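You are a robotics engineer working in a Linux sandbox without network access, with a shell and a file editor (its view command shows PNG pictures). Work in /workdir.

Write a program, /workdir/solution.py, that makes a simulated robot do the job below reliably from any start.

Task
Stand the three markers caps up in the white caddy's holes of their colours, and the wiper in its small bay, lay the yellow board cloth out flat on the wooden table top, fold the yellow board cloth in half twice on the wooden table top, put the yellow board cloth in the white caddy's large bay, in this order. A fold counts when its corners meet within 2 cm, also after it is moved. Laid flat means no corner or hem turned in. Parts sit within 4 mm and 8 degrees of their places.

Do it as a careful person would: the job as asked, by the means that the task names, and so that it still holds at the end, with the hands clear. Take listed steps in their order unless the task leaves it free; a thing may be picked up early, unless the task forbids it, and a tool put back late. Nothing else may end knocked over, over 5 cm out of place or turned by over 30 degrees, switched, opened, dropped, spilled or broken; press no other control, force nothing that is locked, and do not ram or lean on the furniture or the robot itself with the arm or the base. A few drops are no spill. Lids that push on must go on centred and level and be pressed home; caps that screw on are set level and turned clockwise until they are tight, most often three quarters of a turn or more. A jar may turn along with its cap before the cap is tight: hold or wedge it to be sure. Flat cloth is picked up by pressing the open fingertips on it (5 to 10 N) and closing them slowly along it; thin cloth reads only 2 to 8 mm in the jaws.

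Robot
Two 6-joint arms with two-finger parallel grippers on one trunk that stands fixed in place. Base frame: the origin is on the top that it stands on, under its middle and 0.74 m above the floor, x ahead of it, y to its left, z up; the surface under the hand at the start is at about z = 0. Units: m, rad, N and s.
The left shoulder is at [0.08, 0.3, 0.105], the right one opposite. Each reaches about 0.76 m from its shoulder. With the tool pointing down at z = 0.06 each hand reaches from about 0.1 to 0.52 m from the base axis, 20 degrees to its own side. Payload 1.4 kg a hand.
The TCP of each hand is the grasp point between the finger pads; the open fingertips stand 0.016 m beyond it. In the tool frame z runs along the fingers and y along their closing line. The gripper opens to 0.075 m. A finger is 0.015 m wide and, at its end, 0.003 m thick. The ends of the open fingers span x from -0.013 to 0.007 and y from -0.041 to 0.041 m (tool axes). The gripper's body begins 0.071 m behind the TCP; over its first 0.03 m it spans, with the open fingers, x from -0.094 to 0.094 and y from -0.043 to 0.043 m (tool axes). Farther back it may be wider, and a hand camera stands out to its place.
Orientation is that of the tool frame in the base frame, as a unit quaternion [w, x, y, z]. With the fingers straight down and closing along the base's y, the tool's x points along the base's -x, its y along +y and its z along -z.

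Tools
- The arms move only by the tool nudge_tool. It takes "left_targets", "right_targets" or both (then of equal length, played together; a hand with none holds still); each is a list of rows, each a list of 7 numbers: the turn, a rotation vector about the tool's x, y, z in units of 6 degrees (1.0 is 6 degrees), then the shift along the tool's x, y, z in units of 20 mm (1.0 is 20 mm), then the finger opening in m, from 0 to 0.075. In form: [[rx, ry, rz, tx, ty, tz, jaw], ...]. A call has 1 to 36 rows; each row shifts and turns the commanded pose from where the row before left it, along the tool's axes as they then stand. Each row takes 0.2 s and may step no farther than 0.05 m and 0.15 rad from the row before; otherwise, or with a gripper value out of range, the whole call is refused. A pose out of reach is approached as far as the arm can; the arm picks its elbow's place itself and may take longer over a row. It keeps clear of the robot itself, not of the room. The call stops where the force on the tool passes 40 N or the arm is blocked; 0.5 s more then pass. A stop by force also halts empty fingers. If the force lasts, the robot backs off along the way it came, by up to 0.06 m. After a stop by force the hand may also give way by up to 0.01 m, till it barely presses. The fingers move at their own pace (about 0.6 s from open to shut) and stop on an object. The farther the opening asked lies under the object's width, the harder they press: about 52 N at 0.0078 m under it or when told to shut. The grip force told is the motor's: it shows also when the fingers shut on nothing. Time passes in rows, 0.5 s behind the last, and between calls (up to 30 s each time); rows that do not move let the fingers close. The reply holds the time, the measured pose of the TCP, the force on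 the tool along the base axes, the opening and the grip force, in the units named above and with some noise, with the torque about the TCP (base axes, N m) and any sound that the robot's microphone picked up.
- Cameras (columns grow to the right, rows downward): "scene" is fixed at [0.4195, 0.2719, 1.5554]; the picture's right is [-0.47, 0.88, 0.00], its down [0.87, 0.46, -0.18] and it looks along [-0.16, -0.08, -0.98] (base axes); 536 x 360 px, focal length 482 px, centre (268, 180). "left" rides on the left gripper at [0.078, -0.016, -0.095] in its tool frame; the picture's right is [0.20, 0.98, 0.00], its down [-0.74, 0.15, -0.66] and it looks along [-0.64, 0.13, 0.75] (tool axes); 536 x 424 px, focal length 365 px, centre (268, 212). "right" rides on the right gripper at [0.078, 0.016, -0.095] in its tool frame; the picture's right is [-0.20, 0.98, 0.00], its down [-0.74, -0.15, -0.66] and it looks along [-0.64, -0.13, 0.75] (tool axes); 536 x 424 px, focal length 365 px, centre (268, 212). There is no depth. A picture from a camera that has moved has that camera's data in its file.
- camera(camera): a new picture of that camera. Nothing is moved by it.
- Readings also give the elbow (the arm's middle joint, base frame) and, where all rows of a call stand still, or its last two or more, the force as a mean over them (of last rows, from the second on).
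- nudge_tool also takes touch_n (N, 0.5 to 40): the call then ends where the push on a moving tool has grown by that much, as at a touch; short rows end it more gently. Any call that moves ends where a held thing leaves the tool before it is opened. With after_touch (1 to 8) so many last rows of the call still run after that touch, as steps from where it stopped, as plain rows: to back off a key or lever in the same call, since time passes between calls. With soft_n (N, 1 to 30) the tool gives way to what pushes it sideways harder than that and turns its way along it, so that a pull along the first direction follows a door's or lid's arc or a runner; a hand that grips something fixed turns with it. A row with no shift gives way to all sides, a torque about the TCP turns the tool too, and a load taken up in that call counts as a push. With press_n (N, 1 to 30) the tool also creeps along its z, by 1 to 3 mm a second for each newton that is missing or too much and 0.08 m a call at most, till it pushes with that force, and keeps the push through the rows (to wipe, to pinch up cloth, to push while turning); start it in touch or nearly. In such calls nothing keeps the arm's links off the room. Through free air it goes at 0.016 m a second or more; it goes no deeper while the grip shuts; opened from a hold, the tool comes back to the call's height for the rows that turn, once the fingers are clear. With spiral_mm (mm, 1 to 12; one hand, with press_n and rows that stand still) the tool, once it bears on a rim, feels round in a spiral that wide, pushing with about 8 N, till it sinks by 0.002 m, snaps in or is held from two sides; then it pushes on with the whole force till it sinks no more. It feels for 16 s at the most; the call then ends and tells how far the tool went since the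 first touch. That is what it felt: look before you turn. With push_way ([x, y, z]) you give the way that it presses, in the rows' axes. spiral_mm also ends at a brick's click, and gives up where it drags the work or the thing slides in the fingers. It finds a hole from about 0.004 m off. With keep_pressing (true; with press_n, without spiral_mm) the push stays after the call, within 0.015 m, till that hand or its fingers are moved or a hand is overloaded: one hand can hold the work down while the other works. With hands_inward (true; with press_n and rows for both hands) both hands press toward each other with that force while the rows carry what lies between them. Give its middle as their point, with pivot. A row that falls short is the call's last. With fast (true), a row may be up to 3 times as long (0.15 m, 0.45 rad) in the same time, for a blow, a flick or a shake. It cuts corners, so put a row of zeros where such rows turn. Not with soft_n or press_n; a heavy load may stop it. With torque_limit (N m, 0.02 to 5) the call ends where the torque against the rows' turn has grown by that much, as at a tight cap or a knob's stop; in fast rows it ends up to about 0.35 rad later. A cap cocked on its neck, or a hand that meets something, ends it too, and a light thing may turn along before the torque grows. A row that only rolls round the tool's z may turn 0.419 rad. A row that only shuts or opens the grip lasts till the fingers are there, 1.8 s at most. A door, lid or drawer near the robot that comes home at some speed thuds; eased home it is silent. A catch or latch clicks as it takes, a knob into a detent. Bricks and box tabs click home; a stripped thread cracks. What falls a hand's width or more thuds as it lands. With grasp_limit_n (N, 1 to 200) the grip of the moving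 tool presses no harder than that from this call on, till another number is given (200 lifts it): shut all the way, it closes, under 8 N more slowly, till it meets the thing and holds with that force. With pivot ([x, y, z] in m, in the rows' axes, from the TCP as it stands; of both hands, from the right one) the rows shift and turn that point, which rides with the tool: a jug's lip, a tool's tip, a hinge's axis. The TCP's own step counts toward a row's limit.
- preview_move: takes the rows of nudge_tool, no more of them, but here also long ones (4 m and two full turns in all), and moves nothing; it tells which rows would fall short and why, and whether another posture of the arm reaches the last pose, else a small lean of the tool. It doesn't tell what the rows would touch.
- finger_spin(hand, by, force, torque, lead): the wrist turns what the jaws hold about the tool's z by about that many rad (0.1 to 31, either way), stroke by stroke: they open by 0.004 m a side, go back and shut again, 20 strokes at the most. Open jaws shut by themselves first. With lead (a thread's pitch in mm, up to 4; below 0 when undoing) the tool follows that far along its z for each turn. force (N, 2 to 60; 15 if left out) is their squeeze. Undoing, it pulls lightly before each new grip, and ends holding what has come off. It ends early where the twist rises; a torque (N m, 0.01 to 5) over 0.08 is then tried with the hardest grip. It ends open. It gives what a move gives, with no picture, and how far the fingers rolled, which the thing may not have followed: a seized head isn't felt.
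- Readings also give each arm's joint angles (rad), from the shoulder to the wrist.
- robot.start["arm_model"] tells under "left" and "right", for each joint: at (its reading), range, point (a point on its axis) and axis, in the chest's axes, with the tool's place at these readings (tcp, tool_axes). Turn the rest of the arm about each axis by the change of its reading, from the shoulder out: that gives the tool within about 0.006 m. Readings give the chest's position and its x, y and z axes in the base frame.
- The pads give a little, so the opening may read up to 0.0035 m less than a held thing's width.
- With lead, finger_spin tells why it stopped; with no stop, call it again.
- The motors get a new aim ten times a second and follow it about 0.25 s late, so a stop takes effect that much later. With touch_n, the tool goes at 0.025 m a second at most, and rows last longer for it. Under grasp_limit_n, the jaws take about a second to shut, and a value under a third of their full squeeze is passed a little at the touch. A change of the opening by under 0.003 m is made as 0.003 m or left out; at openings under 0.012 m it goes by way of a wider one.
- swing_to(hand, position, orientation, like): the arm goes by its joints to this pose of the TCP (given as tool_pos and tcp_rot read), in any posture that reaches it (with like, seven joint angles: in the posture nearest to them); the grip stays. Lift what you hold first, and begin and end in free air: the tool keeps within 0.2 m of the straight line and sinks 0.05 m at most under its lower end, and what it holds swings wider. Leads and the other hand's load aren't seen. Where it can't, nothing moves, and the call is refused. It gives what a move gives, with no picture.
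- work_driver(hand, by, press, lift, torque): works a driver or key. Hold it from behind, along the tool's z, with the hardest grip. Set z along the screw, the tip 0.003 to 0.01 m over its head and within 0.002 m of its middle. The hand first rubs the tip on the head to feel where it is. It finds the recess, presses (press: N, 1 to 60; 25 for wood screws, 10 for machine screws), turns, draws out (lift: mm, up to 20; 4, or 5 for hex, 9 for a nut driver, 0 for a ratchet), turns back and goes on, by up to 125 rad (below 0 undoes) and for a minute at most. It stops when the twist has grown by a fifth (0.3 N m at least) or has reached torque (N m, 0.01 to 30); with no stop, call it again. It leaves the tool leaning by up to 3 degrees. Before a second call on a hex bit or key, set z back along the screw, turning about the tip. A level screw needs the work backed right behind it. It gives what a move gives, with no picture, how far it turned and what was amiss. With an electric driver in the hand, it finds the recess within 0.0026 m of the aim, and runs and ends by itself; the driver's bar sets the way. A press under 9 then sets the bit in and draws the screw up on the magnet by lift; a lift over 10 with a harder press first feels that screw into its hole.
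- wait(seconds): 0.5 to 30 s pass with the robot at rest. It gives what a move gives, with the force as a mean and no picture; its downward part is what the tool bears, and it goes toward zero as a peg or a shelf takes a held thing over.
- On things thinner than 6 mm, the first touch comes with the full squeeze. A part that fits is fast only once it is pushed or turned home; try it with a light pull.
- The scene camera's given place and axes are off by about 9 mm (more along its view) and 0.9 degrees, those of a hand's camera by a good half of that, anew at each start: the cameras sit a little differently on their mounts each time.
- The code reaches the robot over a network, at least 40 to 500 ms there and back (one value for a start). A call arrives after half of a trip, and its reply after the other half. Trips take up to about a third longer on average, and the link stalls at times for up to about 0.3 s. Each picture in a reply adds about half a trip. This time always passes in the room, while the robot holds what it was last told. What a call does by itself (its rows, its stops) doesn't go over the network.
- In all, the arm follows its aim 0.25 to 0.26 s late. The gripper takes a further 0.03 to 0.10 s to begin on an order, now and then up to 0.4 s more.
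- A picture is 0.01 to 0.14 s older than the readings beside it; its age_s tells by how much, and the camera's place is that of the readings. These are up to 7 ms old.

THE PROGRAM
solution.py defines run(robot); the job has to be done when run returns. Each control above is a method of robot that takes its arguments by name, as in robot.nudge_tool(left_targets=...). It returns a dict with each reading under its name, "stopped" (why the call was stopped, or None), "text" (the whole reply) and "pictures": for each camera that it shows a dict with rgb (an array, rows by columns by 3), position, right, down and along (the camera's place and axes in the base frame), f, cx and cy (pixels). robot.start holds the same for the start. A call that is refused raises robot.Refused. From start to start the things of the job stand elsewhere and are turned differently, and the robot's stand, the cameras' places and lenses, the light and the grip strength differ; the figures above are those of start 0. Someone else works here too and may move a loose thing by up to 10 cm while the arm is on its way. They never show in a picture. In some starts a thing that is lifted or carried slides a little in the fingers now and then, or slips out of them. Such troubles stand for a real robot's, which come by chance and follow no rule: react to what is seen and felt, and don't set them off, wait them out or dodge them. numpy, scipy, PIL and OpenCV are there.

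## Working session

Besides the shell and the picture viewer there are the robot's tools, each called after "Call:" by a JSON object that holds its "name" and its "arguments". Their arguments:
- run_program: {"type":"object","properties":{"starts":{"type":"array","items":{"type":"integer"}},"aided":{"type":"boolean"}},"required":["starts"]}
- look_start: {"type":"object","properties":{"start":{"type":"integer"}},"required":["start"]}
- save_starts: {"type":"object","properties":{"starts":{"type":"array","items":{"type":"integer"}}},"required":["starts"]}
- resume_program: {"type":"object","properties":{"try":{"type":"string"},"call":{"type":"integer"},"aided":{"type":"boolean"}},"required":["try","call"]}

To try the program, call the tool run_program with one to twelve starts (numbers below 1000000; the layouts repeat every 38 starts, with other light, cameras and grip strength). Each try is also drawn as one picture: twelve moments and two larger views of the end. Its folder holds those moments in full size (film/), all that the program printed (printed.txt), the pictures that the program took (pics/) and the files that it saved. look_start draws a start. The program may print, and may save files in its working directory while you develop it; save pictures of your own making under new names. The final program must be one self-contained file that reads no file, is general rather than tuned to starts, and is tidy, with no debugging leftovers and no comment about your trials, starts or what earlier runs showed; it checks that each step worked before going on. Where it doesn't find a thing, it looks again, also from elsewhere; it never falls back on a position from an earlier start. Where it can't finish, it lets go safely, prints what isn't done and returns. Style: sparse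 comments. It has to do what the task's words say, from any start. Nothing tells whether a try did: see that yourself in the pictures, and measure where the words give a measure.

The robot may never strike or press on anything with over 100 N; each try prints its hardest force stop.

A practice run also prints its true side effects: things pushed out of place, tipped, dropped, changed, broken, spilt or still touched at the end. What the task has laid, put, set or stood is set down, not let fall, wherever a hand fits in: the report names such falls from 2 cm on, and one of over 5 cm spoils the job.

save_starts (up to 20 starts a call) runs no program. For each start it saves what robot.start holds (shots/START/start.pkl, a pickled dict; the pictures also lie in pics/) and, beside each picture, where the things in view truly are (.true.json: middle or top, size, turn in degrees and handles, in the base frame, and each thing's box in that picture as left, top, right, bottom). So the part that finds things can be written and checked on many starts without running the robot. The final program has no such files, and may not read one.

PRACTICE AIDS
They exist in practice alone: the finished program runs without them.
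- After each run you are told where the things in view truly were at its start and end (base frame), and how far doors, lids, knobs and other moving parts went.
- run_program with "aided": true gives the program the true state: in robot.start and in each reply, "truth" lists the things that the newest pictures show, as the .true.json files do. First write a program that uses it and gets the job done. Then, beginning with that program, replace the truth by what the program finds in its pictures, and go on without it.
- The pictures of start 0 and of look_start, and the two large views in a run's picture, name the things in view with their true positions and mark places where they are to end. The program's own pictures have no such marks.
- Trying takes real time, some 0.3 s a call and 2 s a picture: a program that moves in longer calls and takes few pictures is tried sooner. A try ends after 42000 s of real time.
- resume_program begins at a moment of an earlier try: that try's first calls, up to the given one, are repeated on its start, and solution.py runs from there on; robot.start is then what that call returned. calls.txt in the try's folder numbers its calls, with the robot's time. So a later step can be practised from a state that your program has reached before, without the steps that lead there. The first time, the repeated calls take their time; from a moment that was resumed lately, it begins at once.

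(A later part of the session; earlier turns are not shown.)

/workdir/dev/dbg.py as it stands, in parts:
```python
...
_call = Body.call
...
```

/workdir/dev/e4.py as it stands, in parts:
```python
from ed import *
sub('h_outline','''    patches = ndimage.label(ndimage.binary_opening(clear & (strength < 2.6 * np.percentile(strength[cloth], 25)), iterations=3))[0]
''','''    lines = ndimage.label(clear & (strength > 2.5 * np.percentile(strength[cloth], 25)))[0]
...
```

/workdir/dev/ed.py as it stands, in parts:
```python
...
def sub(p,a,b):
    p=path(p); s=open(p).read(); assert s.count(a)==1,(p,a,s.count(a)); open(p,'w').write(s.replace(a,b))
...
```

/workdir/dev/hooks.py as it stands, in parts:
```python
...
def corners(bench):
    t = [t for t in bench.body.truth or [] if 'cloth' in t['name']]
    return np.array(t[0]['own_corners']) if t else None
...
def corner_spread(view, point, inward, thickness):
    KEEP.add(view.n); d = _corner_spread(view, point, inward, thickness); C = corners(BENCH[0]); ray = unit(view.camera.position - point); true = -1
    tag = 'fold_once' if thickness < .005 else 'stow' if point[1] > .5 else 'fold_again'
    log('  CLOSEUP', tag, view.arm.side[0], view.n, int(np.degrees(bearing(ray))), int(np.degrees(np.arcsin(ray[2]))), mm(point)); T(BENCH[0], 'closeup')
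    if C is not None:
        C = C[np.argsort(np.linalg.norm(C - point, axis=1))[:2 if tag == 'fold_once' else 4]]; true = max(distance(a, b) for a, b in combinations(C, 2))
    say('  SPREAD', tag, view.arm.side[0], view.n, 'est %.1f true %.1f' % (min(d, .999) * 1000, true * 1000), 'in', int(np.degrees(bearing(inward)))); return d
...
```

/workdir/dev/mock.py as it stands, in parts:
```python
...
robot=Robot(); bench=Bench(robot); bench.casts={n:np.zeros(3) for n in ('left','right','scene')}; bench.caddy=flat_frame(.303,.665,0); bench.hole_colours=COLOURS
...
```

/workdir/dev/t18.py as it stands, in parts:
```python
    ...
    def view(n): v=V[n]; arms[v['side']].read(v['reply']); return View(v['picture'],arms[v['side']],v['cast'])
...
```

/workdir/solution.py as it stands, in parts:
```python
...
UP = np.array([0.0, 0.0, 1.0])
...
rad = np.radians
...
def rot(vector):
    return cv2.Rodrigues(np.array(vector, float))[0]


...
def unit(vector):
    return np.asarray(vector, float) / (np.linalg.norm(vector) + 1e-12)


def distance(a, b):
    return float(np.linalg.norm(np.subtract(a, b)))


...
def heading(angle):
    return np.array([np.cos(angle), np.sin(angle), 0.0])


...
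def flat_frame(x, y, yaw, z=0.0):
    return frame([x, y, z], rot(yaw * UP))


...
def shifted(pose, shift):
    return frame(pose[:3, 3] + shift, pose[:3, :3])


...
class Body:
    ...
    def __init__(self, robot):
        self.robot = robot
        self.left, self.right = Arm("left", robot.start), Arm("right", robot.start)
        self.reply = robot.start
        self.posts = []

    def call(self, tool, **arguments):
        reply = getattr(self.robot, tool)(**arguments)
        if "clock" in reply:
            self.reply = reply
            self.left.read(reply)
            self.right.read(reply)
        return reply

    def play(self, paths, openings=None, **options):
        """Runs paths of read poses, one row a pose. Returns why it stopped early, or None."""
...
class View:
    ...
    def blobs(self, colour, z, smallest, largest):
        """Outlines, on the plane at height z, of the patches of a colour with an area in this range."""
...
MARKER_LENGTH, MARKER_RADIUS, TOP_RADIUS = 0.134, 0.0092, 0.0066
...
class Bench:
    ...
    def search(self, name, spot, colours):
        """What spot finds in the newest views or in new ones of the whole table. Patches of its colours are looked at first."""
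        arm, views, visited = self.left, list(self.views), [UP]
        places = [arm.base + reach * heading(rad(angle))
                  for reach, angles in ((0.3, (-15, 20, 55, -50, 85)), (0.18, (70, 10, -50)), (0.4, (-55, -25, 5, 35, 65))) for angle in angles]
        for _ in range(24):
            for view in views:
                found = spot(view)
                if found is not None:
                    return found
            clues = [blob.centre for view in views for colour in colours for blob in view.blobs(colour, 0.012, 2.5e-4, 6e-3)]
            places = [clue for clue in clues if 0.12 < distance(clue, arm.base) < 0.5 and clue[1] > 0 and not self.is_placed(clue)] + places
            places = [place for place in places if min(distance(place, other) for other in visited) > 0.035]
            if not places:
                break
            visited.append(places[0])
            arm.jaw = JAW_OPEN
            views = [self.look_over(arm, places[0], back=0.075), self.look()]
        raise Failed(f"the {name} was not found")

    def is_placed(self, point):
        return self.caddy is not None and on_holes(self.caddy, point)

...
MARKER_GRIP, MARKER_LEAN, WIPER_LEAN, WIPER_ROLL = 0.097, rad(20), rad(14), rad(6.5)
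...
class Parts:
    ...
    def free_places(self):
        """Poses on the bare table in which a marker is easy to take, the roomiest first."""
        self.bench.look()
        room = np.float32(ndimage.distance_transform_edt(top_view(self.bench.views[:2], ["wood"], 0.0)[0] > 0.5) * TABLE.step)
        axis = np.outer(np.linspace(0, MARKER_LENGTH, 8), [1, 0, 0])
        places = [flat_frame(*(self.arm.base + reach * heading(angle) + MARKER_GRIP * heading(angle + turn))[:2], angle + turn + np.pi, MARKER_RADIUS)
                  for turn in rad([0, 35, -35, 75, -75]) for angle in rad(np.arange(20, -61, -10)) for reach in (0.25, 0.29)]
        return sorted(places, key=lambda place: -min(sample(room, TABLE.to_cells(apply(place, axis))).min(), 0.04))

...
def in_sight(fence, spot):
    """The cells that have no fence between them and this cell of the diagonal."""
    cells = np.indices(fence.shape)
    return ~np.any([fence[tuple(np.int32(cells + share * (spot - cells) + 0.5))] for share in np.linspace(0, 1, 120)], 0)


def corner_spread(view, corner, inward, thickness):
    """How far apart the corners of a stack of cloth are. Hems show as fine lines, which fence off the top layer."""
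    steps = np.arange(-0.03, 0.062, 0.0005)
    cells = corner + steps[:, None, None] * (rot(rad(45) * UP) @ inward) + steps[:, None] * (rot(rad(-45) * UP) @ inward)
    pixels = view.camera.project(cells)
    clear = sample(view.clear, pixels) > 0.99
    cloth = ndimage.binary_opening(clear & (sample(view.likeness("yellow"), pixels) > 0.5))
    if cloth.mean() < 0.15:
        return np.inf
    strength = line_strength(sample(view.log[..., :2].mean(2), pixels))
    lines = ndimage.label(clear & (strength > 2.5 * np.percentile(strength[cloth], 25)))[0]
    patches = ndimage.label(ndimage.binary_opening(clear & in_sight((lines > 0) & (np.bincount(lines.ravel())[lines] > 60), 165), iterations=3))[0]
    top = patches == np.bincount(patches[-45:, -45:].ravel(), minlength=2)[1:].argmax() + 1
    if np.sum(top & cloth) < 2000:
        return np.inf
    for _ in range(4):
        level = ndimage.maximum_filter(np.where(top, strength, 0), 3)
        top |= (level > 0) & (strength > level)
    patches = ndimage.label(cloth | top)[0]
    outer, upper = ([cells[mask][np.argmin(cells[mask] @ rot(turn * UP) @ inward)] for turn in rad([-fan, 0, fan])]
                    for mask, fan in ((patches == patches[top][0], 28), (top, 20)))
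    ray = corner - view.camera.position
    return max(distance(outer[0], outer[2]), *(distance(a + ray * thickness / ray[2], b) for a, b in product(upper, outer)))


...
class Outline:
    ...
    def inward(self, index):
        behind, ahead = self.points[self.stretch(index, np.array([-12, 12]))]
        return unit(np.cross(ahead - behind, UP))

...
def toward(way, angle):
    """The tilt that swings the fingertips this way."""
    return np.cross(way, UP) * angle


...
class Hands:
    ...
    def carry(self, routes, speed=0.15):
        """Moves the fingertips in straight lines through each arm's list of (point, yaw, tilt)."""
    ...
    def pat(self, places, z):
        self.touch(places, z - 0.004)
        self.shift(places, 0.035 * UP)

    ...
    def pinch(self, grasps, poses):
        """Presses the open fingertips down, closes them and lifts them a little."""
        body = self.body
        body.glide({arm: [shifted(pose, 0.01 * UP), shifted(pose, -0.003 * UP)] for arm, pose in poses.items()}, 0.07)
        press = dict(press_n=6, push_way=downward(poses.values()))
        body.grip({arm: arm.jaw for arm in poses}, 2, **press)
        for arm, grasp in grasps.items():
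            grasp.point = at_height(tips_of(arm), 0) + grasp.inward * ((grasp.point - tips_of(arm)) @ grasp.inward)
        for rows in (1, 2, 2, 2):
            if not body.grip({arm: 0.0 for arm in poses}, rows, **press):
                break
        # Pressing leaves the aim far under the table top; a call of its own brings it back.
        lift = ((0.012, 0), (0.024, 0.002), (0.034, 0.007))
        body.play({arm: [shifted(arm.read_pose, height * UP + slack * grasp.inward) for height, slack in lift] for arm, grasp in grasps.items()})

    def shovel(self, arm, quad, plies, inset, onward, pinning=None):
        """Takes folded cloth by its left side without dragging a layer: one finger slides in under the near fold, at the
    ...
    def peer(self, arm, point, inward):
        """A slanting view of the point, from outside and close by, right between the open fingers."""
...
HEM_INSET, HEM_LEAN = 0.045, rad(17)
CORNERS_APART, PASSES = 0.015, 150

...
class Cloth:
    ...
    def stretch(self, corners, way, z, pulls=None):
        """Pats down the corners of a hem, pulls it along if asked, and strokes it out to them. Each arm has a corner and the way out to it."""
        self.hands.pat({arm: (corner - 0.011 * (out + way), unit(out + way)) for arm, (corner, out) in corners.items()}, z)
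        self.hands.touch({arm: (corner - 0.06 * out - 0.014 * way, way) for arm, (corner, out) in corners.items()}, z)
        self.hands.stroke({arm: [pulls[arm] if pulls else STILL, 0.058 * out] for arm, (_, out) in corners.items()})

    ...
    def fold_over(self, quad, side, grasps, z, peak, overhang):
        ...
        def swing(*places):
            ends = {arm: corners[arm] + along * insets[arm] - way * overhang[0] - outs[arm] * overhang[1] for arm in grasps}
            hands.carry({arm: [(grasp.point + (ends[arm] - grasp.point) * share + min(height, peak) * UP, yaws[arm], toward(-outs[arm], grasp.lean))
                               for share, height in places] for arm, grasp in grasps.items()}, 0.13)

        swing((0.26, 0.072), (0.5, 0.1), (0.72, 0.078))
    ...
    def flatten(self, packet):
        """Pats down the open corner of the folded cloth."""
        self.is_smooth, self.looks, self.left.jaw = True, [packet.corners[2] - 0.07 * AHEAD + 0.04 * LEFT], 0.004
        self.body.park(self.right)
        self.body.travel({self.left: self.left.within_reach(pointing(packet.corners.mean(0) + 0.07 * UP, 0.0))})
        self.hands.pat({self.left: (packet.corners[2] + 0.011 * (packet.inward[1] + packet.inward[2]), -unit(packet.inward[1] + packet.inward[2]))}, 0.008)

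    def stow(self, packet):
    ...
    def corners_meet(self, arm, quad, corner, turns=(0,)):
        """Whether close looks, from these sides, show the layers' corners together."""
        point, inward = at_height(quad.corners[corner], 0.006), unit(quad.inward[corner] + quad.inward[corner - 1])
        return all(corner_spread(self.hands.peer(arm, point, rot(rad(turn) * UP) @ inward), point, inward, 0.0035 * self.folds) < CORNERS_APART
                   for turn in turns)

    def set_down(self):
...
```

```bash
cd /workdir && cat dev/dbg.py dev/dbgc.py dev/hooks.py dev/var_stow.py dev/exp_s9.py; cat dev/mock.py
```

```text
import pickle, traceback, time
np.set_printoptions(linewidth=200, suppress=True, precision=4)
LOG = open('log.txt', 'w'); COUNT = dict(call=0, pic=0)
def log(*a): print(*a, file=LOG, flush=True)
_call = Body.call
def call(self, tool, **k):
    r = _call(self, tool, **k); COUNT['call'] += 1
    if tool == 'camera':
        COUNT['pic'] += 1; self.truth = r.get('truth'); log(COUNT['call'], 'camera', k['camera'])
    else:
        arms = [a for a in (self.left, self.right) if a.side + '_targets' in k]
        log(COUNT['call'], 't%.1f' % r['clock'], *[f"{a.side[0]}{len(k[a.side+'_targets'])} {(a.position*1000).round(1)} w{a.width*1000:.1f} g{r[a.side+'_grasp_force']:.0f} f{r[a.side+'_wrist_force'][2]:.0f} roll{np.degrees(a.pose[2,1]):.1f}" for a in arms], {n: v for n, v in k.items() if 'targets' not in n} or '', (r['stopped'] or '')[:70], '|'.join(l for l in r['text'].splitlines() if 'sound' in l or 'short' in l))
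    return r
Body.call = call
_look = Bench.look
VIEWS = []; KEEP = set()
class Packed:
    def __init__(s, rgb): s.data = cv2.imencode('.jpg', rgb, [cv2.IMWRITE_JPEG_QUALITY, 96, cv2.IMWRITE_JPEG_SAMPLING_FACTOR, cv2.IMWRITE_JPEG_SAMPLING_FACTOR_444])[1].tobytes()
    def __reduce__(s): return eval, ("__import__('cv2').imdecode(__import__('numpy').frombuffer(d, 'uint8'), 1)", dict(d=s.data))
def look(self, arm=None):
    v = _look(self, arm); v.n = COUNT['call']; v.fits = []
    VIEWS.append(dict(n=v.n, picture=dict(v.picture, rgb=Packed(v.picture['rgb'])), side=arm and arm.side, reply={k: x for k, x in self.body.reply.items() if k != 'pictures'}, camera=v.camera.pose, mount=arm and arm.mount, offsets=arm and arm.offsets, truth=self.body.truth, fits=v.fits, cast=self.casts['scene' if arm is None else arm.side]))
    return v
Bench.look = look
QUIET = []
def quiet(f):
    def g(view, *a, **k):
        QUIET.append(1); r = f(view, *a, **k); QUIET.pop()
        if not QUIET: note(view, r)
        return r
    return g
def note(v, f):
    v.fits.append((f.model.__name__, f.camera.pose, f.pose, f.share))
    log('   fit', v.n, f.model.__name__, '%.2f' % f.share, f.count, (f.pose[:3, 3] * 1000).round(1), np.degrees(rotvec(f.pose[:3, :3])).round(1))
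fit_caddy, held_marker = quiet(fit_caddy), quiet(held_marker)
_fit = Fit.__init__
def fit_init(self, sights, model, guess, spread, stages, pivot=None):
    _fit(self, sights, model, guess, spread, stages, pivot)
    v, c = sights[0]; self.model, self.camera = model, c
    if model is not ring_edges and hasattr(v, 'fits') and not QUIET:
        note(v, self)
Fit.__init__ = fit_init
_solve = Calibration.solve
def cal_solve(self):
    m = _solve(self); log('   cal', m.round(1), [np.degrees(a.offsets[:6]).round(1).tolist() for a in self.arms], (self.caddy[:3, 3] * 1000).round(1), len(self.tips)); return m
Calibration.solve = cal_solve
_miss = Body.miss
def miss(self, arm, goal):
    m = _miss(self, arm, goal); log('   miss %.1f dz %.1f' % (m * 1000, (arm.position[2] - goal[2, 3]) * 1000)); return m
Body.miss = miss
def save_state(bench, name='state.pkl'):
    robot, views = bench.body.robot, bench.views
    bench.body.robot = None; bench.views = []
    pickle.dump(dict(call=COUNT['call'], casts=bench.casts, caddy=bench.caddy, colours=bench.hole_colours, posts=bench.body.posts, arms={a.side: vars(a) for a in (bench.left, bench.right)}), open(name, 'wb'))
    bench.body.robot, bench.views = robot, views
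def guarded(f):
    def run(robot):
        try: f(robot)
        except Exception: print(traceback.format_exc()[-900:]); log(traceback.format_exc())
        pickle.dump([v for k, v in enumerate(VIEWS) if k < 330 or k > len(VIEWS) - 60 or v['n'] in KEEP], open('views.pkl', 'wb'))
    return run
def restore(robot, run, name='state.pkl'):
    S = pickle.load(open(f'/workdir/runs/{run}/{name}', 'rb')); now = robot.start
    first = pickle.load(open(f'/workdir/runs/{run}/start.pkl', 'rb')); pickle.dump(first, open('start.pkl', 'wb'))
    class Old: start = first
    bench = Bench(Old); bench.body.robot = robot
    for a in (bench.left, bench.right): vars(a).update(S['arms'][a.side]); a.offsets = np.r_[a.offsets, 0, 0, 0][:9]
    bench.casts, bench.caddy, bench.hole_colours, bench.body.posts = S['casts'], S['caddy'], S['colours'], S['posts']
    bench.body.call('wait', seconds=0.5); COUNT['call'] = S['call']; COUNT['call'] += 1
    return bench
def restore3(robot):
    bench = restore(robot, '011_start3'); c = pickle.load(open('/workdir/dev/cal3.pkl', 'rb'))
    for a, (o, m) in zip((bench.left, bench.right), c): a.offsets, a.mount = np.r_[o, 0, 0, 0], m
    bench.caddy = c[2]; bench.body.posts = [at_height(p, 0.139) for p in apply(c[2], HOLES)]
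    bench.casts['right'] = pickle.load(open('/workdir/runs/013_start3/views.pkl', 'rb'))[0]['cast']
    return bench
def T(bench, tag=''):
    t = [t for t in bench.body.truth or [] if 'cloth' in t['name']]
    log('  TRUTH', tag, t and [(np.array(t[0]['own_corners']) * 1000).astype(int).tolist(), t[0]['lies_open'], t[0]['top_z']])

def S(bench, tag=''):
    v = bench.look(); T(bench, tag); return v
def desc(c):
    return None if c is None else ((c.tip * 1000).astype(int)[:2], 'in', int(np.degrees(bearing(c.inward))), c.is_square)
def again(robot, run, name='state.pkl'):
    return restore(robot, run, name)
def variant():
    import fcntl
    with open('/workdir/dev/queue.txt', 'r+') as f:
        fcntl.flock(f, fcntl.LOCK_EX); lines = f.read().splitlines(); f.seek(0); f.truncate(); f.write('\n'.join(lines[1:]))
    log('VARIANT', lines[0], time.strftime('%H:%M:%S')); return eval('dict(%s)' % lines[0])
def mm(x): return (np.array(x) * 1000).round().astype(int).tolist()
def spy(cls, name, before=None, after=None):
    f = getattr(cls, name)
    def g(self, *a, **k):
        if before: before(self, *a, **k)
        try: r = f(self, *a, **k)
        except Failed as e:
            if not hasattr(e, 'told'): e.told = 1; log('  !!', name, e)
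            raise
        if after: after(self, r, *a, **k)
        return r
    setattr(cls, name, g)
def stage(name):
    def before(self, *a, **k):
        log('==', name, 'call', COUNT['call'], time.strftime('%H:%M:%S'))
        save_state(self.bench, 'state%d.pkl' % COUNT['call'])
        pickle.dump((name, getattr(self, 'spot', 0), getattr(self, 'table_edge', 0), [(type(x).__name__, vars(x)) if hasattr(x, '__dict__') else (None, x) for x in a if name != 'lay']), open('stage%d.pkl' % COUNT['call'], 'wb'))
    return before
for _n in ('unfurl', 'spread', 'lay', 'smooth', 'fold_once', 'fold_again', 'flatten', 'stow', 'slide', 'set_down'): spy(Cloth, _n, stage(_n))
spy(Cloth, 'find_spot', None, lambda s, r: log('  spot', mm(s.spot), s.table_edge))
spy(Cloth, 'fold_over')
spy(Hands, 'sight', None, lambda s, r, arm, c, *a: (log('  SIGHT', arm.side[0], COUNT['call'], 'tips', mm(tips_of(arm)), 'corner', mm(r), 'moved', mm(r - c)), T(s.bench, 'sight')))
def told_quad(s, q, *a): log('  quad %.2f' % q.share, mm(q.corners[:, :2]), mm(q.lengths), 'dents', mm(q.dents), 'blunts', mm(q.blunts), np.degrees(q.skews).astype(int))
_quad = Outline.quad; spy(Outline, 'quad', None, told_quad)
spy(Hands, 'measure', None, lambda s, o, *a: (T(s.bench, 'measured'), log('  share %.2f' % o.share)))
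spy(Hands, 'find_tip', None, lambda s, c, *a: (T(s.bench, 'tip'), log('  tip', desc(c))))
spy(Outline, 'edge', None, lambda s, p, near, *a: log('  sight', mm(near), p is not None and mm(p - near)))
_hanging_tip = hanging_tip
def hanging_tip(view, line):
    r = _hanging_tip(view, line); log('  hanging', mm(line), r and (mm(r[0]), mm(r[1]))); return r
spy(Hands, 'close_on', lambda s, arm, tip, best, jam: (T(s.bench, 'hang'), log('  close_on', mm(tip), int(np.degrees(best)))), lambda s, r, arm, *a: log('  closed_on', int(np.degrees(r)), 'lean', int(np.degrees(np.linalg.norm(tilt_of(arm)))), mm(arm.width)))
spy(Hands, 'hover', None, lambda s, r, *a: T(s.bench, 'hover'))
spy(Hands, 'catch', None, lambda s, r, arm, *a: (s.bench.look(arm), T(s.bench, 'caught')))
spy(Hands, 'pinch', None, lambda s, r, grasps, *a, **k: ([s.bench.look(arm) for arm in grasps], T(s.bench, 'closed'), log('  pressed', [mm(g.point) for g in grasps.values()])) if PEEK else None)
spy(Hands, 'carry', None, lambda s, r, routes, *a: S(s.bench, 'high') if PEEK and max(tips_of(arm)[2] for arm in routes) > 0.25 else None); spy(Cloth, 'fold_again')
PEEK = True
for _n in ('pick_marker', 'move_marker', 'press_home', 'insert_marker', 'pick_wiper', 'seat_wiper', 'put_back'): spy(Parts, _n, stage(_n))
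for _n in ('marker_stands', 'wiper_sits'): spy(Parts, _n, None, lambda s, r, *a: log('  check', r))
spy(Bench, 'survey'); spy(Bench, 'search'); spy(Cloth, 'put_away', stage('put_away'))
BENCH = []
_init = Bench.__init__
def bench_init(self, robot):
    _init(self, robot); BENCH[:] = [self]
    if robot.start['clock'] < 0.01: pickle.dump(robot.start, open('start.pkl', 'wb'))
Bench.__init__ = bench_init
def resume(robot, run, call):
    bench = restore(robot, run, 'state%d.pkl' % call); name, spot, edge, a = pickle.load(open(f'/workdir/runs/{run}/stage{call}.pkl', 'rb'))
    cloth = Cloth(bench); cloth.spot, cloth.table_edge = spot, edge
    def thaw(kind, x):
        if kind is None: return x
        o = object.__new__(globals()[kind]); vars(o).update(x); return o
    return cloth, [thaw(*x) for x in a]
from itertools import combinations
PRESSED = {}; KIND = ['job']; LAST = [None]; OUT = []
def say(*a): log(*a); OUT.append(' '.join(map(str, a)))
_grip = Body.grip
def grip(self, jaws, rows=1, **o):
    r = _grip(self, jaws, rows, **o)
    if 'press_n' in o and min(jaws.values()) > 0: PRESSED.update({a: (a.pose, a.width) for a in jaws})
    return r
Body.grip = grip
_pinch = Hands.pinch
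def pinch(self, grasps, poses):
    edges = {a: g.point for a, g in grasps.items()}
    _pinch(self, grasps, poses)
    for a, g in grasps.items():
        P, w = PRESSED[a]; y = P[:3, 1] * np.sign(P[:3, 1] @ g.inward); tips = apply(P, FINGER_END)
        log('SCOOP', dict(kind=KIND[0], arm=a.side[0], n=COUNT['call'], depth=mm(g.jaw - g.gap), gap=mm(g.gap), tilt=round(float(np.degrees(g.tilt)), 1),
            io=round(float(g.inward @ unit(g.point - a.base)), 2), lean=int(np.degrees(np.arcsin(abs(P[2, 0])))), true_tilt=round(float(np.degrees(np.arcsin(y[2]))), 1),
            true_gap=round(float((edges[a] - tips) @ g.inward + w / 2) * 1000, 1), z=round(float(tips[2]) * 1000, 1), w=round(a.width * 1000, 1), held=bool(holds_cloth(a))))
Hands.pinch = pinch
for _n in ('unfurl', 'spread', 'smooth', 'fold_once', 'fold_again', 'flatten', 'stow', 'slide', 'set_down'):
    spy(Cloth, _n, lambda s, *a, _n=_n: (KIND.__setitem__(0, _n), LAST.__setitem__(0, None)), lambda s, r, *a, _n=_n: LAST.__setitem__(0, _n))
def corners(bench):
    t = [t for t in bench.body.truth or [] if 'cloth' in t['name']]
    return np.array(t[0]['own_corners']) if t else None
def peek(hands, arms, tag):
    log('  PEEK', KIND[0], tag, [(a.side[0], hands.bench.look(a).n, mm(tips_of(a))) for a in arms]); T(hands.bench, tag)
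spy(Hands, 'shovel', None, lambda s, r, arm, *a: (log('  SHOVEL w%.1f' % (arm.width * 1000)), peek(s, [arm], 'shovelled')))
spy(Hands, 'pluck', lambda s, arm, p: log('  PLUCK', mm(p)), lambda s, r, arm, p: log('  PLUCKED w%.1f' % (arm.width * 1000)))
_corner_spread = corner_spread
def corner_spread(view, point, inward, thickness):
    KEEP.add(view.n); d = _corner_spread(view, point, inward, thickness); C = corners(BENCH[0]); ray = unit(view.camera.position - point); true = -1
    tag = 'fold_once' if thickness < .005 else 'stow' if point[1] > .5 else 'fold_again'
    log('  CLOSEUP', tag, view.arm.side[0], view.n, int(np.degrees(bearing(ray))), int(np.degrees(np.arcsin(ray[2]))), mm(point)); T(BENCH[0], 'closeup')
    if C is not None:
        C = C[np.argsort(np.linalg.norm(C - point, axis=1))[:2 if tag == 'fold_once' else 4]]; true = max(distance(a, b) for a, b in combinations(C, 2))
    say('  SPREAD', tag, view.arm.side[0], view.n, 'est %.1f true %.1f' % (min(d, .999) * 1000, true * 1000), 'in', int(np.degrees(bearing(inward)))); return d
spy(Cloth, 'room_in_bay', None, lambda s, r, p: r > -.05 and log('  room %.1f' % (r * 1000), np.ndim(p)))
spy(Hands, 'measure', None, lambda s, o, *a: (LAST[0] in ('fold_once', 'fold_again', 'flatten', 'stow', 'slide') and T(s.bench, 'RESULT ' + LAST[0]), KIND.__setitem__(0, 'job')))
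spy(Cloth, 'fold_once', lambda s, *a: S(s.bench, 'FLAT'))
_shovel = Hands.shovel
def direct(self, arm, quad, plies, inset, onward):
    body, inward, point, arm.jaw = self.body, quad.inward[3], quad.on_side(3, inset), 0.05
    body.travel({arm: arm.within_reach(pointing(point + 0.05 * UP + 0.013 * inward, bearing(inward) + np.pi / 2))})
    point = Outline([self.look(arm)], 0.006).edge(point, inward)
    if point is None: raise Setback('the cloth has moved')
    start = blade(point - 0.012 * inward, inward, arm.jaw)
    try:
        body.go(arm, shifted(start, 0.025 * UP)); body.go(arm, shifted(start, 0.002 * UP), speed=0.05)
        press = dict(press_n=2, push_way=downward([start])); body.grip({arm: arm.jaw}, 2, **press)
        body.go(arm, shifted(start, 0.038 * inward), speed=0.026, **press)
        body.play({arm: [shifted(arm.read_pose, -0.0012 * k * UP) for k in range(1, 5)]}, [0.75, 0.5, 0.25, 0]); body.grip({arm: 0.0})
        if not holds_cloth(arm) or arm.width < 0.0025:
            body.grip({arm: 0.02}); body.go(arm, shifted(arm.pose, -0.045 * inward), speed=0.08)
            raise Setback("the finger did not get under the cloth")
    finally:
        self.carry({arm: [(at_height(tips_of(arm) + share * onward * inward, z), yaw_of(arm), tilt) for share, z, tilt in ((0.2, 0.035, 0.7 * tilt_of(arm)), (1, 0.042, UPRIGHT))]}, 0.13)
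    log('  SHOVEL w%.1f' % (arm.width * 1000)); peek(self, [arm], 'shovelled')
STOW = ['corner']
def shovel(self, arm, quad, plies, *a):
    how = STOW[0] if plies == 4 else 'corner'; log('  HOW', plies, how, SHOVEL_DEPTH)
    return (direct if how == 'direct' else _shovel)(self, arm, quad, plies, *a)
Hands.shovel = shovel
def _shut(self, r, paths, openings=None, **o):
    if openings is not None and len(paths) == 1 and KIND[0] in ('fold_again', 'stow'):
        arm = next(iter(paths)); v = BENCH[0].look(arm); KEEP.add(v.n); log('  SHUT', KIND[0], v.n, mm(tips_of(arm)), 'w%.1f' % (arm.width * 1000)); T(BENCH[0], 'shut')
spy(Body, 'play', None, _shut)
PEEK = False; BEGAN = time.time(); CAP = 85 * 60
try: VAR = variant()
except Exception: VAR = dict(stow='corner', depth=24)
STOW[0] = VAR['stow']; SHOVEL_DEPTH = VAR['depth'] / 1000
_advance = Cloth.advance
def advance(self):
    age = time.time() - BEGAN
    if age > CAP - 360 and LAST[0] not in ('smooth', 'fold_once', 'fold_again', 'flatten', 'stow', 'slide') or age > CAP + 360: raise Failed('time')
    if not _advance(self): return False
    C = corners(self.bench); say('DONE', COUNT['call'], int(age / 60), C is not None and mm(max(distance(a, b) for a, b in combinations(C, 2)))); print(OUT[-1])
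    if age > CAP - 1200: return True
    self.setbacks = 3; self.looks = [self.bay()]
    return _advance(self)
Cloth.advance = advance
run = guarded(run)
# mock robot: kinematics + a drawn yellow polygon; smoke-tests solution.py (debug build). usage: python3 dev/mock.py
import sys,pickle,os,numpy as np; os.makedirs('/tmp/mock',exist_ok=True); os.chdir('/tmp/mock'); sys.path.insert(0,'/workdir')
import solution as M; from solution import *
START=pickle.load(open('/workdir/runs/058_start47/start.pkl','rb'))
class Robot:
    class Refused(Exception): pass
    def __init__(s):
        s.start=START; s.arms={n:Arm(n,START) for n in ('left','right')}; s.clock=1.; s.poly=np.array(square_at(np.array([.335,.11,0]))); s.corners=s.poly.copy(); s.hang=None
    def reply(s):
        r=dict(clock=s.clock,stopped=None,text='',truth=[dict(name='cloth',own_corners=s.corners.tolist(),lies_open=1,top_z=0)])
        for n,a in s.arms.items():
            q=Rotation.from_matrix(a.read_pose[:3,:3]).as_quat(); r.update({n+'_tool_pos':a.read_pose[:3,3].tolist(),n+'_tcp_rot':[q[3],*q[:3]],n+'_joint angles':np.insert(a.joints,2,0).tolist(),n+'_width':max(a.jaw,.003),n+'_grasp_force':30*(a.jaw==0),n+'_wrist_force':[0,0,0]})
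        return r
    def preview_move(s,**k): return dict(text='ok')
    def wait(s,**k): return s.reply()
    def nudge_tool(s,**k):
        for n,a in s.arms.items():
            P=a.read_pose
            for row in k.get(n+'_targets',[]):
                row=np.array(row); assert np.linalg.norm(row[3:6])*.02<=.0501 and np.linalg.norm(row[:3])*rad(6)<=.1501 and 0<=row[6]<=.075,row
                P=P@twist(np.r_[row[:3]*rad(6),row[3:6]*.02]); q=a.solve(P,a.joints,margin=-.05)
                if q is None: print('no IK',n,P[:3,3])
                else: a.joints=q
                a.jaw=row[6]; s.clock+=.2/len([x for x in k if 'targets' in x])
            a.read_pose=a.forward(a.joints)
        s.clock+=.7; return s.reply()
    def camera(s,camera):
        p=dict(START['pictures'][camera]); P=given_pose(p) if camera=='scene' else s.arms[camera].read_pose@s.arms[camera].given_mount
        p.update(position=P[:3,3],right=P[:3,0],down=P[:3,1],along=P[:3,2]); cam=Camera(P,p)
        pts=cam.on_plane(np.dstack(np.indices(p['rgb'].shape[:2])[::-1]),0.002); img=np.zeros(p['rgb'].shape,np.uint8); img[:]=(178,150,109)
        img[pts[...,0]>.5]=(90,90,95); inside=np.ones(img.shape[:2],bool)
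        for a,b in zip(s.poly,np.roll(s.poly,-1,0)): inside&=(pts-a)@np.cross(UP,b-a)>0
        img[inside]=(226,200,85); p['rgb']=img; s.clock+=.3
        return dict(s.reply(),pictures={camera:p})
robot=Robot(); bench=Bench(robot); bench.casts={n:np.zeros(3) for n in ('left','right','scene')}; bench.caddy=flat_frame(.303,.665,0); bench.hole_colours=COLOURS
Bench.caddy_in=lambda s,v:None
def then(name,poly,corners):
    f=getattr(Cloth,name)
    def g(s,*a):
        r=f(s,*a); robot.poly=np.array(poly); robot.corners=np.array(corners,float); print(name,'done at',int(robot.clock)); return r
    setattr(Cloth,name,g)
c=np.array([.335,.11,0]); A=square_at(c)
then('fold_once',square_at(c+AHEAD*.074,.148),[A[3]+[.012,.004,.002],A[2]+[-.01,0,.002],A[2],A[3]])
then('fold_again',square_at(c+AHEAD*.074-LEFT*.074,.148,.148),[A[2]]*4)
then('stow',square_at(np.array([.36,.665,0]),.148,.148),[[.43,.6,0]]*4)
if hasattr(Outline,'cover'): Outline.cover=(lambda f: lambda s,*a: f(s,*a)*0)(Outline.cover)
M.PASSES=7; M.CAP=1400; M._corner_spread=(lambda f: lambda *a: (print("spread %.1f"%(f(*a)*1000)),0.005)[1])(M._corner_spread)
cloth=Cloth(bench); cloth.put_away(); print('ok',robot.clock)
```

```bash
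cd /workdir/dev && cat > e5.py <<'EOF'
from ed import *
sub('b_motion', "        self.reply = robot.start\n", "")
sub('b_motion', "            self.reply = reply\n", "")
sub('dbg.py', "r = _call(self, tool, **k); COUNT['call'] += 1\n", "r = _call(self, tool, **k); COUNT['call'] += 1; self.reply = r\n")
sub('f_bench', """            clues = [blob.centre for view in views for colour in colours for blob in view.blobs(colour, 0.012, 2.5e-4, 6e-3)]
            places = [clue for clue in clues if 0.12 < distance(clue, arm.base) < 0.5 and clue[1] > 0 and not self.is_placed(clue)] + places
            places = [place for place in places if min(distance(place, other) for other in visited) > 0.035]
""", """            clues = [blob.centre for view in views for colour in colours for blob in view.blobs(colour, 0.012, 2.5e-4, 6e-3)]
            clues = [clue for clue in clues if 0.12 < distance(clue, arm.base) < 0.5 and clue[1] > 0 and not self.is_placed(clue)]
            places = [place for place in clues + places if min(distance(place, other) for other in visited) > 0.035]
""")
sub('f_bench', """        places = [arm.base + reach * heading(rad(angle))
                  for reach, angles in ((0.3, (-15, 20, 55, -50, 85)), (0.18, (70, 10, -50)), (0.4, (-55, -25, 5, 35, 65))) for angle in angles]
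""", """        arcs = {0.3: (-15, 20, 55, -50, 85), 0.18: (70, 10, -50), 0.4: (-55, -25, 5, 35, 65)}
        places = [arm.base + reach * heading(rad(angle)) for reach, angles in arcs.items() for angle in angles]
""")
sub('g_parts', """        places = [flat_frame(*(self.arm.base + reach * heading(angle) + MARKER_GRIP * heading(angle + turn))[:2], angle + turn + np.pi, MARKER_RADIUS)
""", """        places = [flat_frame(*(self.arm.base + reach * heading(angle) + MARKER_GRIP * heading(angle + turn))[:2],
                             angle + turn + np.pi, MARKER_RADIUS)
""")
sub('h_outline', """    patches = ndimage.label(ndimage.binary_opening(clear & in_sight((lines > 0) & (np.bincount(lines.ravel())[lines] > 60), 165), iterations=3))[0]
""", """    fence = (lines > 0) & (np.bincount(lines.ravel())[lines] > 60)
    patches = ndimage.label(ndimage.binary_opening(clear & in_sight(fence, 165), iterations=3))[0]
""")
sub('i_hands', """        body.play({arm: [shifted(arm.read_pose, height * UP + slack * grasp.inward) for height, slack in lift] for arm, grasp in grasps.items()})
""", """        body.play({arm: [shifted(arm.read_pose, height * UP + slack * grasp.inward) for height, slack in lift]
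                   for arm, grasp in grasps.items()})
""")
sub('j_cloth', '''        """Pats down the corners of a hem, pulls it along if asked, and strokes it out to them. Each arm has a corner and the way out to it."""
''', '''        """Pats down the corners of a hem, pulls it along if asked, and strokes it out to them.
        Each arm has a corner and the way out to it."""
''')
sub('j_cloth', """            hands.carry({arm: [(grasp.point + (ends[arm] - grasp.point) * share + min(height, peak) * UP, yaws[arm], toward(-outs[arm], grasp.lean))
                               for share, height in places] for arm, grasp in grasps.items()}, 0.13)
""", """            hands.carry({arm: [(grasp.point + (ends[arm] - grasp.point) * share + min(height, peak) * UP, yaws[arm],
                                toward(-outs[arm], grasp.lean)) for share, height in places] for arm, grasp in grasps.items()}, 0.13)
""")
sub('j_cloth', """        self.hands.pat({self.left: (packet.corners[2] + 0.011 * (packet.inward[1] + packet.inward[2]), -unit(packet.inward[1] + packet.inward[2]))}, 0.008)
""", """        inward = packet.inward[1] + packet.inward[2]
        self.hands.pat({self.left: (packet.corners[2] + 0.011 * inward, -unit(inward))}, 0.008)
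""")
sub('j_cloth', """        return all(corner_spread(self.hands.peer(arm, point, rot(rad(turn) * UP) @ inward), point, inward, 0.0035 * self.folds) < CORNERS_APART
                   for turn in turns)
""", """        views = (self.hands.peer(arm, point, rot(rad(turn) * UP) @ inward) for turn in turns)
        return all(corner_spread(view, point, inward, 0.0035 * self.folds) < CORNERS_APART for view in views)
""")
sub('j_cloth', "CORNERS_APART, PASSES = 0.015, 150", "CORNERS_APART, PASSES = 0.015, 220")
EOF
python3 e5.py && cd /workdir && awk 'length>140 {print FILENAME": "FNR": "length}' dev/src/*.py; echo "stow='corner',depth=24" > dev/queue.txt; dev/build.sh dbg.py dbgc.py hooks.py var_stow.py exp_s9.py && timeout 300 python3 dev/mock.py 2>&1 | tail -15; dev/build.sh; python3 -m pyflakes solution.py 2>/dev/null | head; wc -l solution.py
```

```text
spread 10.6
stow done at 190
spread 10.6
spread 10.5
DONE 132 0 0
Traceback (most recent call last):
  File "/workdir/dev/mock.py", line 48, in <module>
    cloth=Cloth(bench); cloth.put_away(); print('ok',robot.clock)
                        ~~~~~~~~~~~~~~^^
  File "/workdir/solution.py", line 2274, in g
    try: r = f(self, *a, **k)
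             ~^^^^^^^^^^^^^^^
  File "/workdir/solution.py", line 2110, in put_away
    raise Failed("the cloth could not be folded and put away")
solution.Failed: the cloth could not be folded and put away
2175 solution.py
```

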